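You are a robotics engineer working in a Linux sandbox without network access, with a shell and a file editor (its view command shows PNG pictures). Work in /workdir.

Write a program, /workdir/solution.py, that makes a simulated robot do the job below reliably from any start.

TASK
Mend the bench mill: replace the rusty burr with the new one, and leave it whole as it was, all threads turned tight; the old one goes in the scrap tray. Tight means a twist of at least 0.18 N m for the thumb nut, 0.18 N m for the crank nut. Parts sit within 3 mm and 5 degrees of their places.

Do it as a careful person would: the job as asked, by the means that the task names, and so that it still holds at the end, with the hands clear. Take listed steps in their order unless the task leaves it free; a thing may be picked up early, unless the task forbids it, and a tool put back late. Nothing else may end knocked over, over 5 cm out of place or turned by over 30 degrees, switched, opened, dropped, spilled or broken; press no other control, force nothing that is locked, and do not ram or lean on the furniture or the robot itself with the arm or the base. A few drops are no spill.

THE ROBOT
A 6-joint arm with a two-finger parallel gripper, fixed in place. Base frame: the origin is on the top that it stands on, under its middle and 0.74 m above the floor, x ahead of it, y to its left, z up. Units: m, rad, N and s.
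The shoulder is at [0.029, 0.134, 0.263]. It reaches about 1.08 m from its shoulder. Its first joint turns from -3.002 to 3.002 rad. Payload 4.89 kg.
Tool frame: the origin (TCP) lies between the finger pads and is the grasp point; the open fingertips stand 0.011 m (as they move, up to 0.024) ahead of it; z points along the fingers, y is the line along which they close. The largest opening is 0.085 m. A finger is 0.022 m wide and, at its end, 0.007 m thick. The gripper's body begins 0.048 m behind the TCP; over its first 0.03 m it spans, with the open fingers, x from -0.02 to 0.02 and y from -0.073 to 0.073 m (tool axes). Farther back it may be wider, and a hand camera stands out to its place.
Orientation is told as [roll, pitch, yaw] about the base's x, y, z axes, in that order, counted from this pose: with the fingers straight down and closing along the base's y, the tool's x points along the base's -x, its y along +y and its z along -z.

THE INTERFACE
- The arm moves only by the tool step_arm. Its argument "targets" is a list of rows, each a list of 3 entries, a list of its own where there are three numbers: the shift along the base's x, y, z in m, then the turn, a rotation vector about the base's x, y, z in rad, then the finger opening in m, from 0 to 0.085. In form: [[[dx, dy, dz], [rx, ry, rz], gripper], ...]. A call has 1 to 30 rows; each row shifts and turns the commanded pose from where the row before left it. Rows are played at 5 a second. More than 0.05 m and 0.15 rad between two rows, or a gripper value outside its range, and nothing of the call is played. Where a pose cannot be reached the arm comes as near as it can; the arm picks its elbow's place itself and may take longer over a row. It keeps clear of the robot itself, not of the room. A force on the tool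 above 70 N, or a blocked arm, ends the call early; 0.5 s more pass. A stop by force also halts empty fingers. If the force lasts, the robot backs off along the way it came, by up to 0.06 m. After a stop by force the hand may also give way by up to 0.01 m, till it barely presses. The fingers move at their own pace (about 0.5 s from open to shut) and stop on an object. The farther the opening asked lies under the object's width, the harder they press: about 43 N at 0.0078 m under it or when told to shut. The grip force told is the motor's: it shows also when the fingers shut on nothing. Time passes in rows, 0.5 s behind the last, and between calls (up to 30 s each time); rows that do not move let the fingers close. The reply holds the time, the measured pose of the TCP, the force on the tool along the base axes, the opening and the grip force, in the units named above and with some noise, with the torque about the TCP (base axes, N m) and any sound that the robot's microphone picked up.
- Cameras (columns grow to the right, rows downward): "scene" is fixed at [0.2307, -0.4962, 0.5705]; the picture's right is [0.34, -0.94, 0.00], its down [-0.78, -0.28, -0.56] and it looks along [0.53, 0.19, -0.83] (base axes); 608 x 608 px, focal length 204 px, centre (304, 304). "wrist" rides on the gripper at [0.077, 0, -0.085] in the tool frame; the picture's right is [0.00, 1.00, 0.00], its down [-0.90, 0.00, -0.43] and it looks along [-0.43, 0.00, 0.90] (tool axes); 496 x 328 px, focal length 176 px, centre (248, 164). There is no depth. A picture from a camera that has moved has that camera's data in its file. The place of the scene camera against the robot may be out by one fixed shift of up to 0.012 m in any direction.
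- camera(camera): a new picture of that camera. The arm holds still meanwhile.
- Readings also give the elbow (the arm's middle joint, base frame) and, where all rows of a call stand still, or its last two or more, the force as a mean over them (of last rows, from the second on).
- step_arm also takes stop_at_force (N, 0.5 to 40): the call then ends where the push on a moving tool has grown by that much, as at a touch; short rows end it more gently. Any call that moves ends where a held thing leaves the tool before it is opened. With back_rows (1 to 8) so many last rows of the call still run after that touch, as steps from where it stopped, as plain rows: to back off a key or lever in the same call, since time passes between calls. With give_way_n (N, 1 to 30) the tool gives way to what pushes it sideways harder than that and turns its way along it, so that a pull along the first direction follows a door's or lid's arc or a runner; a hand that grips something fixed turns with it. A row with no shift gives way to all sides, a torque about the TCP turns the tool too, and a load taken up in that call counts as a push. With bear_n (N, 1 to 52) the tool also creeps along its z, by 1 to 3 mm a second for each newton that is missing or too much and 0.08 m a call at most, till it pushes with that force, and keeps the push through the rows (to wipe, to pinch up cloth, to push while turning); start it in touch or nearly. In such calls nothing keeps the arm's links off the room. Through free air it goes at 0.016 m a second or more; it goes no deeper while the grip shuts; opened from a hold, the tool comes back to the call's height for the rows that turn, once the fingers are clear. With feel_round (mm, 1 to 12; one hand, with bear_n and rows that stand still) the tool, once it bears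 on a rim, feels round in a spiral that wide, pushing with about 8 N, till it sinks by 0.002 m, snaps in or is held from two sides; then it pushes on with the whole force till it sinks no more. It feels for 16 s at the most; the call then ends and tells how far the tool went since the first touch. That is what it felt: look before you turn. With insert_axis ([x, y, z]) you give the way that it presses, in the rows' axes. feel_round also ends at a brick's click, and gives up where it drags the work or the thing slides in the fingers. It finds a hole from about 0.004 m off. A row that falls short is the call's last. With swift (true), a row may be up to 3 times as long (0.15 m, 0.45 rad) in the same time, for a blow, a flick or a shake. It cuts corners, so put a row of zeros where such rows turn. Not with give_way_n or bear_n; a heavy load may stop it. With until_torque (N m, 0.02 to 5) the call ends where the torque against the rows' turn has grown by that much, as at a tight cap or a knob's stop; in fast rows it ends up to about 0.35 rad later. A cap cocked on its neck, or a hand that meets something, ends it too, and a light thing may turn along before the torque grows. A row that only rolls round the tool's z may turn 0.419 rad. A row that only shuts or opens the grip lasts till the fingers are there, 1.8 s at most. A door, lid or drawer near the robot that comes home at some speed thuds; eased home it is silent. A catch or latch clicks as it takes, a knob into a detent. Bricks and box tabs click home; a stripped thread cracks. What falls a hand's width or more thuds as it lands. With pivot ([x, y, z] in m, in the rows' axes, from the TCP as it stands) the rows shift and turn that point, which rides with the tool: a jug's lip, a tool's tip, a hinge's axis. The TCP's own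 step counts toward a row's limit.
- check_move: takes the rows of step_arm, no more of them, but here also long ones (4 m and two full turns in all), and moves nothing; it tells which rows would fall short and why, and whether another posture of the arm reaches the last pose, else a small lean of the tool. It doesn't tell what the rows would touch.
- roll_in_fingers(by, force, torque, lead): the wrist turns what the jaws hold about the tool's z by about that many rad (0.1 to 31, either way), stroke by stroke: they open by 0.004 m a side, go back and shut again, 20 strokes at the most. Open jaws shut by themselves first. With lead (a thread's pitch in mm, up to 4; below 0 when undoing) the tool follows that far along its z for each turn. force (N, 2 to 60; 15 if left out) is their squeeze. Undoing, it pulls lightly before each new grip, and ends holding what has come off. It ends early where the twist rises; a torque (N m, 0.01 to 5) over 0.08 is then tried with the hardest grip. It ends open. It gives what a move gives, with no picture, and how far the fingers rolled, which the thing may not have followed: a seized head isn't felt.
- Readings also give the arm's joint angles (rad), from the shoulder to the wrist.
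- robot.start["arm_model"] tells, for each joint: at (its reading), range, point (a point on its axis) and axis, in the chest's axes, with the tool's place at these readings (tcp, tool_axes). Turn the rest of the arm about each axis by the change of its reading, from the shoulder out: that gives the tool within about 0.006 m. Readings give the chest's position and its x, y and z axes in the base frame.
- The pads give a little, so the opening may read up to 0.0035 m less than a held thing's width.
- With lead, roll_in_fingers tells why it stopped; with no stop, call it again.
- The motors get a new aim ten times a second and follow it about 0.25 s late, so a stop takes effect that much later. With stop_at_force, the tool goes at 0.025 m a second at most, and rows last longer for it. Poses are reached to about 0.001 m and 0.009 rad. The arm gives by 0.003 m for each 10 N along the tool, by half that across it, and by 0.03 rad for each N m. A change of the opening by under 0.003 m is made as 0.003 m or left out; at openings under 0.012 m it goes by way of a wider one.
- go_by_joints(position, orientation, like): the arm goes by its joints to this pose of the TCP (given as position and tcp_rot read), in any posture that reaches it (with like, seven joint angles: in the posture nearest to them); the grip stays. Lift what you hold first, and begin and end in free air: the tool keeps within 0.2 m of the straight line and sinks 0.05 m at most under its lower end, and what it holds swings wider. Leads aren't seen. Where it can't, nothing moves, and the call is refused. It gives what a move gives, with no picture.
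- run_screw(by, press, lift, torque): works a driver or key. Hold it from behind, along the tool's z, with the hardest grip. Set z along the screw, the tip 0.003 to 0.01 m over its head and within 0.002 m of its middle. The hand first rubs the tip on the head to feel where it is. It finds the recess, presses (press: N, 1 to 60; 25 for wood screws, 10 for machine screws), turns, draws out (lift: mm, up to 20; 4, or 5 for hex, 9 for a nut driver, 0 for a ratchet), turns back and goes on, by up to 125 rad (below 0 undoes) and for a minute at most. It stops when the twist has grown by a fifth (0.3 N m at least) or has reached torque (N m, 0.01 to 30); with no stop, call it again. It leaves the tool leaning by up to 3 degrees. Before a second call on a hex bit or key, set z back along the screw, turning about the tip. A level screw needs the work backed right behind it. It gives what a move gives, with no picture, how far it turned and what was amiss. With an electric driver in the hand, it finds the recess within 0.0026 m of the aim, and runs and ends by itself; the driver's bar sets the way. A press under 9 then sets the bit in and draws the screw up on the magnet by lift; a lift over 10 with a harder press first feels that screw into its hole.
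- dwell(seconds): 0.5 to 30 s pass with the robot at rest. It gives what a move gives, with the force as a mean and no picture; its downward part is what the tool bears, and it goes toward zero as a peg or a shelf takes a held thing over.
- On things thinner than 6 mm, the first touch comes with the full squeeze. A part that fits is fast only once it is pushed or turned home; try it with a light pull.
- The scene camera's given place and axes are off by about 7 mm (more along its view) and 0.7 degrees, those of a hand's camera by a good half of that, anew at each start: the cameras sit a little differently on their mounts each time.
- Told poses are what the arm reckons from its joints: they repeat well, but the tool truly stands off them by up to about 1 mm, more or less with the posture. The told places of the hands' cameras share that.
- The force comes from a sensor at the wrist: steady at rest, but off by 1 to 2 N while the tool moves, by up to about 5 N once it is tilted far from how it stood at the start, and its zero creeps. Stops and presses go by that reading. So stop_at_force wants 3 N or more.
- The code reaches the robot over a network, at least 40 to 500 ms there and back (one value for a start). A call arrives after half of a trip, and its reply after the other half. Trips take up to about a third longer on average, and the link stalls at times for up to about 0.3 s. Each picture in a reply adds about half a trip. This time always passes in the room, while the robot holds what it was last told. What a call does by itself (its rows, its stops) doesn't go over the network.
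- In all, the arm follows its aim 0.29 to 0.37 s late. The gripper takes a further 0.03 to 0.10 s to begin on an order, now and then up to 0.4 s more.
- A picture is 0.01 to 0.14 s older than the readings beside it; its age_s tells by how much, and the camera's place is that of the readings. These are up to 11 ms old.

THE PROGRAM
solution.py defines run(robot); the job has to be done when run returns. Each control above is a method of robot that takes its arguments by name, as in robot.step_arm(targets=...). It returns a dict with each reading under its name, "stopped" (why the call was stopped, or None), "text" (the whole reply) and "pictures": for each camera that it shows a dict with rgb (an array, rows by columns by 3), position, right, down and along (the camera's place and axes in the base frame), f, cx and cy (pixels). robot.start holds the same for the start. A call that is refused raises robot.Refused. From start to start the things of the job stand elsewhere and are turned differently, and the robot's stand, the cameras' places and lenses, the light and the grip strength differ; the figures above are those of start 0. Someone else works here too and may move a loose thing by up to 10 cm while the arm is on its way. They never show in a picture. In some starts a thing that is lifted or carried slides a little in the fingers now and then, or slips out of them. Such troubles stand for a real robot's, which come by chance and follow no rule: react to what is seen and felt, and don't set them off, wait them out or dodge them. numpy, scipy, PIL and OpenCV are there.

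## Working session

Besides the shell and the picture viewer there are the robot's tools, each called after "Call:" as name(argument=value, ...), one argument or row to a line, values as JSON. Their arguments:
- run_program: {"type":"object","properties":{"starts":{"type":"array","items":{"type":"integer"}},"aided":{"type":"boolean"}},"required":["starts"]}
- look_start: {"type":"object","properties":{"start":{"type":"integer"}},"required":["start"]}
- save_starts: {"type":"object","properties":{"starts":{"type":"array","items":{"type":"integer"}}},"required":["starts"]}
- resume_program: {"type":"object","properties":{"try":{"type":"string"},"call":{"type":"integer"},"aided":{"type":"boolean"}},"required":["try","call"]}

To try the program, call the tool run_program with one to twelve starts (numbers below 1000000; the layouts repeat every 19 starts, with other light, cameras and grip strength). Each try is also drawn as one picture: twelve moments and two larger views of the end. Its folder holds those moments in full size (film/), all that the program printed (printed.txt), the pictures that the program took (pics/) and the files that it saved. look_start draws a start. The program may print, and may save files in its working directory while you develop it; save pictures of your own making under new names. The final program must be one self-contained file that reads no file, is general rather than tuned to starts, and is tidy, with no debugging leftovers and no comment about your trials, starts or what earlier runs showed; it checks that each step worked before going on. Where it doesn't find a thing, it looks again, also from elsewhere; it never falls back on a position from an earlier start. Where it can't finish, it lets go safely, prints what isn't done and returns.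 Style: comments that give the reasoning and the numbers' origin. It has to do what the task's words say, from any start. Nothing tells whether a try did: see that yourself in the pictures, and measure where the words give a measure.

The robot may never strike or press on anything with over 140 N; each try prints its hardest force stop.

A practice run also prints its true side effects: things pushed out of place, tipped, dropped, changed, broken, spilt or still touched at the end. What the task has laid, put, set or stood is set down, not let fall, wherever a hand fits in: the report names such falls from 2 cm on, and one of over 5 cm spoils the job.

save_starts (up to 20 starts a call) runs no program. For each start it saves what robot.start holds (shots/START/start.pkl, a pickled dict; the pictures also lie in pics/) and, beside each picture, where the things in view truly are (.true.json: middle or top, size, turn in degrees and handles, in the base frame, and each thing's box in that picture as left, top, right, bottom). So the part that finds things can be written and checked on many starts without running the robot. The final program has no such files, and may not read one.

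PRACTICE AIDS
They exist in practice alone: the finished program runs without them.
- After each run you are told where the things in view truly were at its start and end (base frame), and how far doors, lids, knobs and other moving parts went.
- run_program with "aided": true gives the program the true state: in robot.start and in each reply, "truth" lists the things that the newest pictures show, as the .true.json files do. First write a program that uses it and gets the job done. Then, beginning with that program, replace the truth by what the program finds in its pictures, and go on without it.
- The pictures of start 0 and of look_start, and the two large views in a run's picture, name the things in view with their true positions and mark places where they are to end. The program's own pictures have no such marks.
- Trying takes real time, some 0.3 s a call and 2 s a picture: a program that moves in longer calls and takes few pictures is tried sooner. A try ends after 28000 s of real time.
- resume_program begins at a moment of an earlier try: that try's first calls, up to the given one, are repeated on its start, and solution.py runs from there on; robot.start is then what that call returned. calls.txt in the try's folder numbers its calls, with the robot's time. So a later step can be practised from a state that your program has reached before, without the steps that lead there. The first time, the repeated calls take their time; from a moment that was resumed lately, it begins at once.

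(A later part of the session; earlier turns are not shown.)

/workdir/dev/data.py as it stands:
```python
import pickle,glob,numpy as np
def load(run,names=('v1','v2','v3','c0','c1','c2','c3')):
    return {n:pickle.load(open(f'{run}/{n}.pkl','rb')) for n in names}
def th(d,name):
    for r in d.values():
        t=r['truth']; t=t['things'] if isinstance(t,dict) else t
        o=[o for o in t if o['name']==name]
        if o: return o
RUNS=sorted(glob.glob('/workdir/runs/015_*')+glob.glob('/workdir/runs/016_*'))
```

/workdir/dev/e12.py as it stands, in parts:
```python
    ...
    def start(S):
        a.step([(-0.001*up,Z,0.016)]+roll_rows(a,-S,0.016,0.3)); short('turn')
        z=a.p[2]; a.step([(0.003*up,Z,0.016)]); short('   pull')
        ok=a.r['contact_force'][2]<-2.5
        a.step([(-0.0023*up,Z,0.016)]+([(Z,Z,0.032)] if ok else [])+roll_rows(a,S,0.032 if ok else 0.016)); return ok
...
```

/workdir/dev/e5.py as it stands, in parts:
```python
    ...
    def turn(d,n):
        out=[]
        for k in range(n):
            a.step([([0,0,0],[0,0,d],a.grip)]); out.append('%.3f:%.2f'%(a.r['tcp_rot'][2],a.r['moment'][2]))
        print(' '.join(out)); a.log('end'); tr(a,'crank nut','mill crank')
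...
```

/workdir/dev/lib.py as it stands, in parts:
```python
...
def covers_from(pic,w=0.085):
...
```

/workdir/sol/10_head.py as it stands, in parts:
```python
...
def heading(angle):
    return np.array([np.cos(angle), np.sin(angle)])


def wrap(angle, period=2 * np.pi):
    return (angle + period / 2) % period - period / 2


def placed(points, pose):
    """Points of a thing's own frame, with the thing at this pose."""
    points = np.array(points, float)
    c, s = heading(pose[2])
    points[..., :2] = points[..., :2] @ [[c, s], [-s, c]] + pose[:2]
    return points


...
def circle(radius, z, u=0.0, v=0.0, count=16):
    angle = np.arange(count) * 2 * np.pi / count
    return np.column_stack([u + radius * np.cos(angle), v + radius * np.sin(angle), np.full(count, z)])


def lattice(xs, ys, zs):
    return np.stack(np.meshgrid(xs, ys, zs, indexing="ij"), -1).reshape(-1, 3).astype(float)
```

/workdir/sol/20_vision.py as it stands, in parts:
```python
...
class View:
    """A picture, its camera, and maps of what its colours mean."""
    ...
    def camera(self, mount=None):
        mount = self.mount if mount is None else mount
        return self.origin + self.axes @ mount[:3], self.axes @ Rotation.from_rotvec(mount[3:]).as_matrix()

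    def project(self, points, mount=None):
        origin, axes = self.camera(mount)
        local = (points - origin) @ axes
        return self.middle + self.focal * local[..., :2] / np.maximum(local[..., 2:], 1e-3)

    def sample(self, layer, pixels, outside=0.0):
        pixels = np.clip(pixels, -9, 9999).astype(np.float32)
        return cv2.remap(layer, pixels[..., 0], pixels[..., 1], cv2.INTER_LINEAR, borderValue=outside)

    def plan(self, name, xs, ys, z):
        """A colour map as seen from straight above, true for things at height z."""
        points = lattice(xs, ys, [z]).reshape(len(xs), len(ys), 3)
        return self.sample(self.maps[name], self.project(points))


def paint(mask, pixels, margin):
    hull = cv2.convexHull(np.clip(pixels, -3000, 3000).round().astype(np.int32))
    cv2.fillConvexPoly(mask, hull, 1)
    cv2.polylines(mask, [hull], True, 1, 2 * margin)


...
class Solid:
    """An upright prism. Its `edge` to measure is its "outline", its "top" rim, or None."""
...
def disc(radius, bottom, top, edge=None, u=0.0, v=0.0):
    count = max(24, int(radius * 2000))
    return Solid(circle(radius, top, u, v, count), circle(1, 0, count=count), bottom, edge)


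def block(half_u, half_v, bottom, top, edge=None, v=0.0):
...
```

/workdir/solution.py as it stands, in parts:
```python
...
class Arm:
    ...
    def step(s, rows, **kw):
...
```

```bash
cd /workdir; cat > sol/25_models.py <<'E'

# ---------------------------------------------------------------- the things
# Sizes are those of the mill's parts, as measured with the calibrated hand camera.

STUD = 0.072            # the two studs stand this far along u from the spindle
KNOB = 0.085            # and the crank's knob this far along v

BODY = [block(0.0897, 0.0537, 0.068, 0.076, "top"), block(0.1037, 0.0655, 0.0, 0.01, "outline")]
POSTS = [disc(0.006, 0.076, 0.178)] + [disc(0.006, 0.076, 0.116, u=u) for u in (-STUD, STUD)]

# Each part stands on z = 0 with its axis at u = v = 0.
NUT = [disc(0.0125, 0.0, 0.016, "outline")]
CRANK = [disc(0.013, 0.008, 0.037, v=KNOB), block(0.008, 0.042, 0.0, 0.01, v=0.055), disc(0.011, 0.0, 0.012, "outline")]
HOPPER = [disc(0.01, 0.036, 0.05), block(0.034, 0.004, 0.036, 0.042), disc(0.0345, 0.042, 0.042, "hole"),
          disc(0.0383, 0.03, 0.042), block(0.088, 0.0298, 0.0, 0.006, "outline")]
BURR = [disc(0.02, 0.022, 0.022, "hole"), disc(0.0249, 0.0, 0.022, "top")]

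# Marks are (colour, points); a search looks for all of them together.
DECK_MARKS = [("pale", lattice(np.linspace(-0.08, 0.08, 5), [-0.046, 0.046], [0.076]))]
HOPPER_MARKS = [("copper", circle(0.03, 0.04)), ("dark", lattice([-0.08, -0.05, 0.05, 0.08], [-0.02, 0.02], [0.006]))]
CRANK_MARKS = [("blue", lattice([0], np.arange(0.025, 0.07, 0.005), [0.008])),
               ("copper", circle(0.004, 0.032, v=KNOB, count=4))]
BURR_MARKS = [("grey", circle(0.0222, 0.022, count=24)), ("green", circle(0.011, 0.022, count=8)),
              ("green", circle(0.033, 0.022)), ("table", circle(0.045, 0.01))]
RUST_MARKS = [("copper", circle(0.0222, 0.022, count=24)), ("table", circle(0.045, 0.01))]
TRAY_MARKS = [("red", lattice(np.linspace(-0.062, 0.062, 6), np.linspace(-0.047, 0.047, 5), [0.018]))]


def nut_marks(colour):
    return [(colour, circle(0.008, 0.014, count=8)), ("table", circle(0.03, 0.004))]


def shifted(solids, shift, edges=True):
    return [Solid(solid.rim + shift, solid.normals, solid.foot[0, 2] + shift[2], solid.edge if edges else None)
            for solid in solids]


class Part:
    """A part of the mill. It is on the "mill", in the "hand", on the "table", in the "tray" or "lost"."""

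    def __init__(self, name, solids, marks, seat, width, above, spread, lean=0.0):
        self.name, self.solids, self.marks = name, solids, marks
        self.seat = np.array(seat)      # its foot's place in the mill's frame
        self.width = width              # across the jaws
        self.above = above              # the TCP's height over its foot when gripped
        self.open = width + spread      # the opening that clears it
        self.shut = width - 0.01        # well under its width, for the full squeeze
        self.lean = lean
        self.where, self.pose = "mill", None


def hand_shape(opening):
    """Convex pieces of the hand in the tool frame: two fingers, palm, side box, camera, wrist."""
    # The fingers swing forward as they shut.
    tip = np.interp(opening, [0.026, 0.05, 0.076, 0.085], [0.0237, 0.0208, 0.0142, 0.0107])
    half = opening / 2
    fingers = [np.vstack([lattice([-0.012, 0.012], [half, half + 0.009], [tip, tip - 0.02]),
                          lattice([-0.02, 0.02], [half - 0.004, half + 0.014, half + 0.032], [tip - 0.05]),
                          lattice([-0.02, 0.02], [0.01, 0.04, 0.07], [-0.08])]) * [1, side, 1] for side in (-1, 1)]
    return fingers + [lattice([-0.02, 0.025], [-0.04, 0, 0.04], [-0.048, -0.08]),
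                      lattice([-0.055, -0.035], [-0.025, 0, 0.025], [-0.083, -0.12]),
                      lattice([0.05, 0.075, 0.1], [-0.025, 0, 0.025], [-0.083, -0.115]),
                      np.vstack([circle(0.04 if z > -0.17 else 0.062, z) for z in np.arange(-0.09, -0.3, -0.03)])]


def attitude(yaw, lean):
    """The tool's turn from fingers-down: leaning its body toward `yaw`, the camera uppermost."""
    return Rotation.from_euler("xyz", [0, lean, yaw])


def from_tool(points, position, turn):
    return turn.apply(points * [-1, 1, -1]) + position


class Bench:
    """Where the table top is bare, and how high things on it may stand.

    Space through which any picture shows the top is empty; all else counts as filled.
    """
    CELL = 0.01

    def __init__(self, views, centre):
        ticks, levels = np.arange(-0.7, 0.7, self.CELL), np.arange(0, 0.3, 0.015)
        self.corner = centre + ticks[0]
        space = lattice(centre[0] + ticks, centre[1] + ticks, levels).reshape(len(ticks), -1, 3)
        empty = np.zeros(space.shape[:2], bool)
        for view in views:
            pixels = view.project(space)
            empty |= view.sample(view.maps["table"], pixels) > 0.9
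            empty |= (view.sample(view.maps["red"], pixels) > 0.9) & (space[..., 2] > 0.025)    # over the tray
        empty = empty.reshape(len(ticks), len(ticks), -1)
        self.places = space.reshape(len(ticks), len(ticks), -1, 3)[:, :, 0, :2]
        self.bare = empty[..., 0]
        self.inside = np.zeros(self.bare.shape, np.uint8)
        paint(self.inside, cv2.boxPoints(cv2.minAreaRect(cv2.findNonZero(self.bare.astype(np.uint8)))), 1)
        self.fixed = np.where(empty.any(2), levels[empty.argmax(2)], 0.3) * ndimage.binary_erosion(self.inside, iterations=2)

    def cells(self, points):
        index = np.round((points[..., :2] - self.corner) / self.CELL).astype(int)
        return tuple(np.moveaxis(np.clip(index, 0, len(self.bare) - 1), -1, 0))

    def footprint(self, solid, pose, margin):
        mask = np.zeros(self.bare.shape, np.uint8)
        paint(mask, ((placed(solid.rim, pose)[:, :2] - self.corner) / self.CELL)[:, ::-1], 0)
        return ndimage.distance_transform_edt(mask == 0) <= margin / self.CELL

    def forget(self, solid, pose):
        """Take a known thing, and the fringe that it hid, out of the fixed heights."""
        self.fixed[self.footprint(solid, pose, 0.025)] = 0

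    def heights(self, things, margin):
        """The fixed heights with these (solids, pose) added, all widened by a margin."""
        heights = self.fixed.copy()
        for solids, pose in things:
            for solid in solids:
                heights = np.maximum(heights, self.footprint(solid, pose, 0) * solid.rim[0, 2])
        radius = int(round(margin / self.CELL))
        return cv2.dilate(heights, cv2.getStructuringElement(cv2.MORPH_ELLIPSE, (2 * radius + 1,) * 2))

E
cat > /tmp/a.py <<'E'
exec(open('/workdir/dev/lib.py').read())
out=[]
for run in RUNS:
    d=load(run); m=th(d,'bench mill')[0]; T=np.array([*m['centre'][:2],np.radians(m['yaw'])]); mount=np.zeros(6)
    V=[View(d[n]['pictures']['wrist'],mount,covers_from(d[n]['pictures']['wrist'])) for n in d]
    b=Bench(V,T[:2]); 
    im=cv2.applyColorMap((b.fixed/0.3*255).astype(np.uint8),cv2.COLORMAP_TURBO); im[b.bare]=(200,255,200)
    im=cv2.resize(im.transpose(1,0,2)[::-1][10:-20,10:-10],None,fx=3,fy=3,interpolation=cv2.INTER_NEAREST); out.append(im)
cv2.imwrite('/tmp/m.png',np.vstack([np.hstack(out[:5]),np.hstack(out[5:])]))
for i in range(19):
    s=pickle.load(open(f'shots/{i}/start.pkl','rb')); v=View(s['pictures']['scene']); t=np.arange(-1,1,0.02)
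    m=v.plan('table',t,t,0)>0.5; P=lattice(t,t,[0]).reshape(100,100,3)[m]; print(i,m.sum(),P.mean(0)[:2],end=';')
E
python3 /tmp/a.py
```

```text
0 1363 [ 0.47 -0.35];1 1300 [ 0.5 -0.3];2 1539 [ 0.37 -0.24];3 1197 [ 0.51 -0.29];4 1415 [ 0.43 -0.35];5 1634 [ 0.39 -0.37];6 1538 [ 0.41 -0.32];7 1664 [ 0.4  -0.38];8 1419 [ 0.45 -0.31];9 1632 [ 0.38 -0.31];10 1395 [ 0.4  -0.38];11 1600 [ 0.39 -0.38];12 1447 [ 0.4  -0.33];13 1501 [ 0.4  -0.32];14 1447 [ 0.41 -0.34];15 1433 [ 0.29 -0.34];16 0 [nan nan];17 1192 [ 0.47 -0.37];18 607 [ 0.48 -0.88];/tmp/a.py:12: RuntimeWarning: Mean of empty slice.
  m=v.plan('table',t,t,0)>0.5; P=lattice(t,t,[0]).reshape(100,100,3)[m]; print(i,m.sum(),P.mean(0)[:2],end=';')
numpy/_core/_methods.py:136: RuntimeWarning: invalid value encountered in divide
  ret = um.true_divide(
```

View /tmp/m.png

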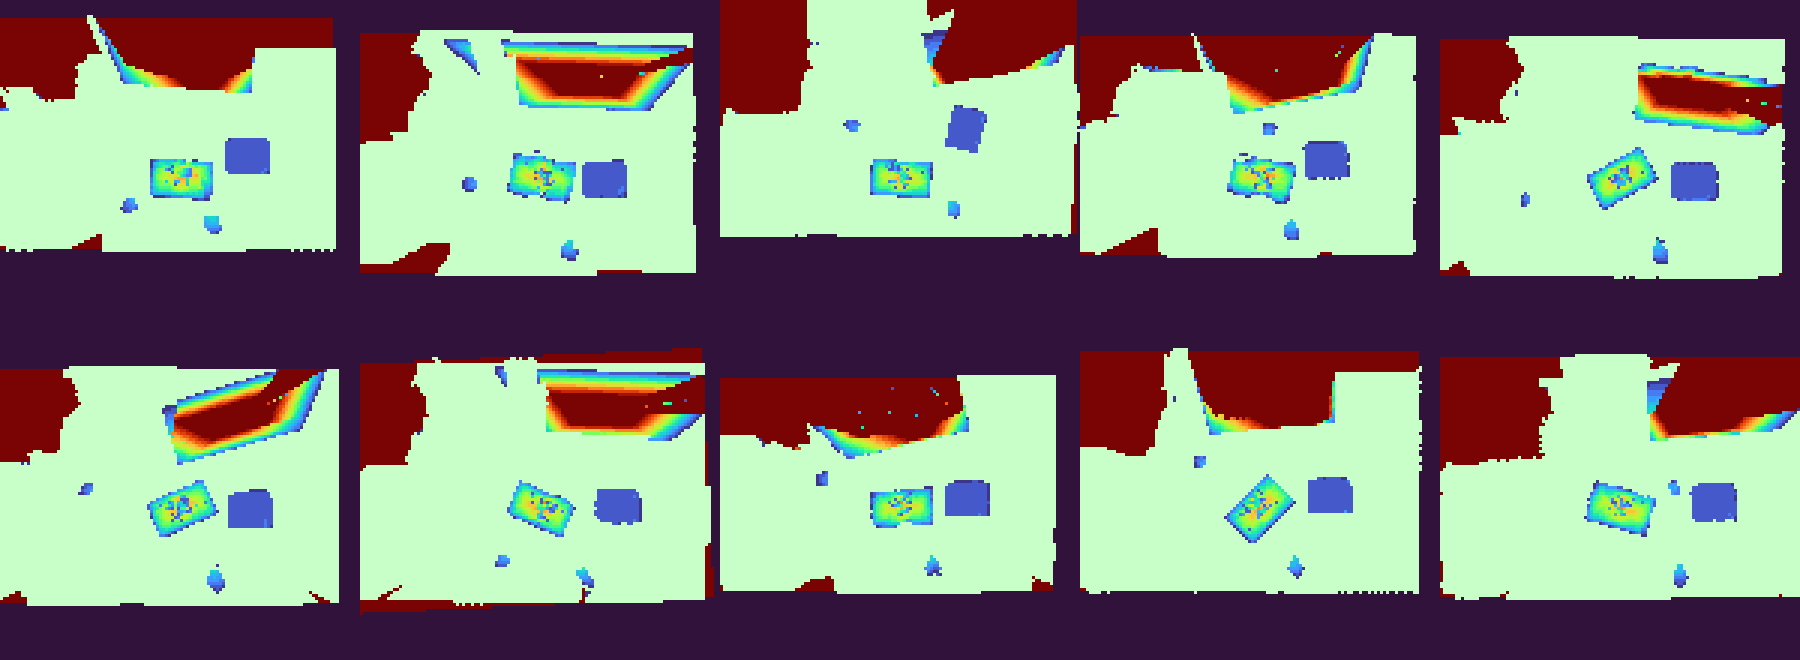

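```bash
cd /workdir; cat > sol/30_arm.py <<'E'

# ---------------------------------------------------------------- the arm

WIDE = 0.085            # the largest opening
WRIST = 0.242           # from the TCP back to the wrist's cross joint, by the arm model


class Arm:
    """Rows shift the commanded pose, so that is tracked here; a stop sets it to the measured one."""

    def __init__(self, robot):
        self.robot, self.now = robot, robot.start
        self.grip = min(WIDE, self.now["width"])
        self.pivot = np.array(self.now["arm_model"]["point"][0][:2])
        self.mount = np.zeros(6)
        self.resync()

    position = property(lambda self: np.array(self.now["position"], float))
    rotation = property(lambda self: Rotation.from_euler("xyz", self.now["tcp_rot"]))
    force = property(lambda self: np.array(self.now["contact_force"], float))
    twist = property(lambda self: self.now["moment"][2])
    width = property(lambda self: self.now["width"])

    def resync(self):
        self.aim, self.turn = self.position, self.rotation
        joints, (_, self.lean, yaw) = self.now["joint angles"], self.now["tcp_rot"]
        wound = joints[0] - joints[-1]      # tells how many times round the yaw is
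        self.yaw = wound + wrap(yaw - wound)

    def swing(self, place, yaw=0.0, lean=0.0):
        """The first joint's angle for a tool pose; the wrist runs 0.134 to the left of that joint."""
        x, y = np.moveaxis(place[..., :2] + WRIST * np.sin(lean) * heading(yaw) - self.pivot, -1, 0)
        return np.arctan2(y, x) - np.arcsin(0.134 / np.maximum(np.hypot(x, y), 0.134))

    def wound(self, yaw, place, period=2 * np.pi):
        """Of the yaws that serve alike, the one nearest the middle of the last joint's range."""
        middle = self.swing(place)
        return middle + wrap(yaw - middle, period)

    def play(self, rows, **options):
        """Play rows of (shift, turn, opening). True if a touch or the like ended them early."""
        steps = np.array([np.concatenate(row[:2]) for row in rows])
        # The robot rounds each row to 0.1 mm; rounding the running sum keeps that from adding up.
        steps = np.diff(np.cumsum(steps, 0).round(4), axis=0, prepend=0).round(4)
        targets = [[step[:3].tolist(), step[3:].tolist(), round(float(row[2]), 4)] for step, row in zip(steps, rows)]
        for first in range(0, len(targets), 30):
            batch = targets[first:first + 30]
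            self.now = self.robot.step_arm(targets=batch, **options)
            self.grip = batch[-1][2]
            if self.now["stopped"] or "bear_n" in options:
                self.resync()
                return bool(self.now["stopped"])
            for shift, turn, _ in batch:
                self.aim, self.turn = self.aim + shift, Rotation.from_rotvec(turn) * self.turn
                self.yaw += turn[2]
        return False

    def line(self, start, end, pace=0.045):
        """Rows from one (position, yaw, lean) to another, within a row's limits of 0.05 m and 0.15 rad."""
        shift = end[0] - start[0]
        count = int(np.ceil(max(np.linalg.norm(shift) / pace, np.hypot(end[1] - start[1], end[2] - start[2]) / 0.135, 1)))
        turns = [attitude(*angles) for angles in np.linspace(start[1:], end[1:], count + 1)]
        return [(shift / count, (after * before.inv()).as_rotvec(), self.grip) for before, after in zip(turns, turns[1:])]

    def move(self, *stations, pace=0.045, **options):
        """Go through (position, yaw, lean) stations in straight lines."""
        here = (self.aim, self.yaw, self.lean)
        rows = []
        for station in stations:
            rows += self.line(here, station, pace)
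            here = station
        # A stop leaves the commanded pose a little askew; the first row takes that out.
        askew = attitude(self.yaw, self.lean) * self.turn.inv()
        rows[0] = (rows[0][0], (Rotation.from_rotvec(rows[0][1]) * askew).as_rotvec(), self.grip)
        if askew.magnitude() > 0.012:
            rows[:1] = [(rows[0][0] / 2, rows[0][1] / 2, self.grip)] * 2
        if self.play(rows, **options):
            return True
        self.yaw, self.lean = here[1:]
        return False

    def to_height(self, z, **options):
        return self.move((np.append(self.aim[:2], z), self.yaw, self.lean), **options)

    def feel_to(self, z, force=4):
        """Go up or down until something pushes back. True if it did."""
        return self.to_height(z, pace=0.004, stop_at_force=force)

    def roll(self, angle, grip, pace=0.4):
        """Rows that only roll the upright tool; such rows may turn 0.419 rad."""
        count = int(np.ceil(abs(angle) / pace))
        return [(STILL, UP * angle / count, grip) for _ in range(count)]

    def jaws(self, opening):
        self.play([(STILL, STILL, opening)])

    def reaches(self, position, yaw, lean):
        turn = (attitude(yaw, lean) * self.turn.inv()).as_rotvec()
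        self.robot.check_move(targets=[[(position - self.aim).tolist(), turn.tolist(), self.grip]])
        return True

    def look(self, held=()):
        """A picture from the hand, with the hand and the points of what it holds masked out."""
        hand = [from_tool(piece, self.position, self.rotation) for piece in hand_shape(self.width)[:3]]
        return View(self.robot.camera(camera="wrist")["pictures"]["wrist"], self.mount, hand + list(held))

E
grep -n "check_move" -r dev/*.py runs/*/solution.py | head -5; grep -h -i -A6 "check" runs/002_start8/printed.txt runs/003_start0/printed.txt runs/013_start18/printed.txt | cut -c1-400 | head -40; grep -h "until_torque\|^in \|^feel\|^fin" runs/014_start0/printed.txt | cut -c1-200 | head -30
```

```text
in 682.9 [ -0.2   0.  198.5] [0.004, -0.002, -2.567] [0.3, 0.1, 0.4] 0.0 0.0249 
in 689.8 [  0.   -0.2 197.6] [-0.002, -0.002, -2.565] [0.2, 0.3, 0.1] -0.01 0.0249 
in 697.4 [  0.1   0.  196.9] [0.0, -0.002, -2.569] [0.4, 0.8, -0.3] -0.01 0.0249 
in 704.8 [ -0.1  -0.1 196.9] [-0.002, -0.005, -2.569] [0.5, 0.0, 0.6] 0.0 0.0249 
in 713.7 [  0.1   0.1 196.3] [0.003, 0.0, -2.564] [0.7, 0.9, -0.3] 0.01 0.0243 
in 722.5 [  0.   -0.2 195.4] [0.0, -0.005, -2.562] [0.6, 0.9, 1.5] -0.01 0.0243 
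in 731.0 [ -0.1  -0.2 194.7] [0.002, -0.003, -2.564] [0.8, 0.3, 1.1] 0.02 0.0243 
in 738.8 [  0.   -0.2 194.2] [0.002, -0.007, -2.567] [0.4, 0.1, 0.7] -0.01 0.0243 
in 748.5 [ -0.1  -0.1 193.5] [0.004, -0.003, -2.566] [0.6, 0.9, 0.4] 0.02 0.024 
in 757.7 [  0.   -0.1 192.9] [0.0, -0.003, -2.564] [0.0, 0.4, 0.7] 0.02 0.024 
in 766.4 [ -0.3   0.  192.1] [0.001, -0.002, -2.342] [0.9, -0.9, 0.0] -0.07 0.024 stopped in row 15: the torque grew by the amount asked; the 
fin 767.7 [ -0.2   0.  192.1] [0.002, -0.002, -2.361] [0.3, 0.2, 1.1] 0.08 0.024 
fin 768.7 [ -0.2   0.  192.1] [0.0, -0.002, -2.412] [0.2, 1.0, 1.1] 0.08 0.024 
fin 769.8 [ -0.2   0.  192.1] [0.0, -0.002, -2.457] [0.2, -0.5, 0.3] 0.12 0.024 
fin 770.8 [ -0.2   0.  192.1] [0.0, -0.002, -2.508] [-0.8, 0.3, 0.7] 0.15 0.024 
fin 771.8 [ -0.2   0.  192.1] [0.0, -0.002, -2.557] [-0.6, 0.7, 0.7] 0.17 0.024 
fin 772.9 [ -0.2   0.  192.1] [0.0, -0.002, -2.602] [0.2, 1.3, 0.5] 0.3 0.024 
```

```bash
cd /workdir; cat > dev/e14.py <<'E'
def run(robot):
    p=np.array(robot.start['position'])
    for tgt in ([0.4,-0.4,0.1],[0.228,-0.217,0.025],[1.3,-0.4,0.1]):
        r=robot.check_move(targets=[[(tgt-p).tolist(),[0,0,0],0.05]])
        print({k:v for k,v in r.items() if k not in('truth','pictures')})
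E
cat dev/base.py dev/e14.py > solution.py
```

```text
(no output)
```

Call:
run_program(
  starts=[8],
  aided=true,
)

```text
start 8: the program ran to its end; ended at 1 s after 3 calls; force stops 0; side effects: none; picture: runs/016_start8/film.png
truly, at the start (base frame, m): bench mill middle [0.426, -0.368, 0.089], turned 45.0 degrees; grinding cone middle [0.426, -0.367, 0.086], turned 45.0 degrees; burr middle [0.228, -0.217, 0.011], turned 166.0 degrees; copper hopper middle [0.426, -0.367, 0.123], turned 45.0 degrees; mill crank middle [0.396, -0.338, 0.172], turned 135.0 degrees; thumb nut middle [0.375, -0.419, 0.112], turned 45.0 degrees; thumb nut middle [0.477, -0.316, 0.112], turned 45.0 degrees; crank nut middle [0.426, -0.368, 0.174], turned 45.0 degrees; burr scrap top [0.652, -0.33, 0.004], turned 0.0 degrees; leaflet middle [0.444, 0.002, 0.133], turned 3.0 degrees
truly, at the end (base frame, m): bench mill middle [0.426, -0.368, 0.089], turned 45.0 degrees; grinding cone middle [0.426, -0.367, 0.086], turned 45.0 degrees; burr middle [0.228, -0.217, 0.011], turned 166.0 degrees; copper hopper middle [0.426, -0.367, 0.123], turned 45.0 degrees; mill crank middle [0.396, -0.338, 0.172], turned 135.0 degrees; thumb nut middle [0.375, -0.419, 0.112], turned 45.0 degrees; thumb nut middle [0.477, -0.316, 0.112], turned 45.0 degrees; crank nut middle [0.426, -0.368, 0.174], turned 45.0 degrees; burr scrap top [0.652, -0.33, 0.004], turned 0.0 degrees; leaflet middle [0.444, 0.002, 0.133], turned 3.0 degrees
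{'stopped': None, 'text': 'every row is in reach', 'every row is in reach': ''}
{'stopped': None, 'text': "would fall short: row 1 (row 1: the arm would meet the robot's body; short by 0.045 m and 0.0 rad; no clear posture reaches the last pose from here; it does with the tool turned by [0.0, 0.262, 0.0] rad about the base axes)", 'would fall short': "row 1 (row 1: the arm would meet the robot's body; short by 0.045 m and 0.0 rad; no clear posture reaches the last pose from here; it does with the tool turned by [0.0, 0.262, 0.0] rad about the base axes)"}
{'stopped': None, 'text': 'would fall short: row 1 (row 1: joint 3 at its end (1 is at the shoulder); short by 0.442 m and 0.0 rad; no clear posture reaches the last pose from here)', 'would fall short': 'row 1 (row 1: joint 3 at its end (1 is at the shoulder); short by 0.442 m and 0.0 rad; no clear posture reaches the last pose from here)'}
```

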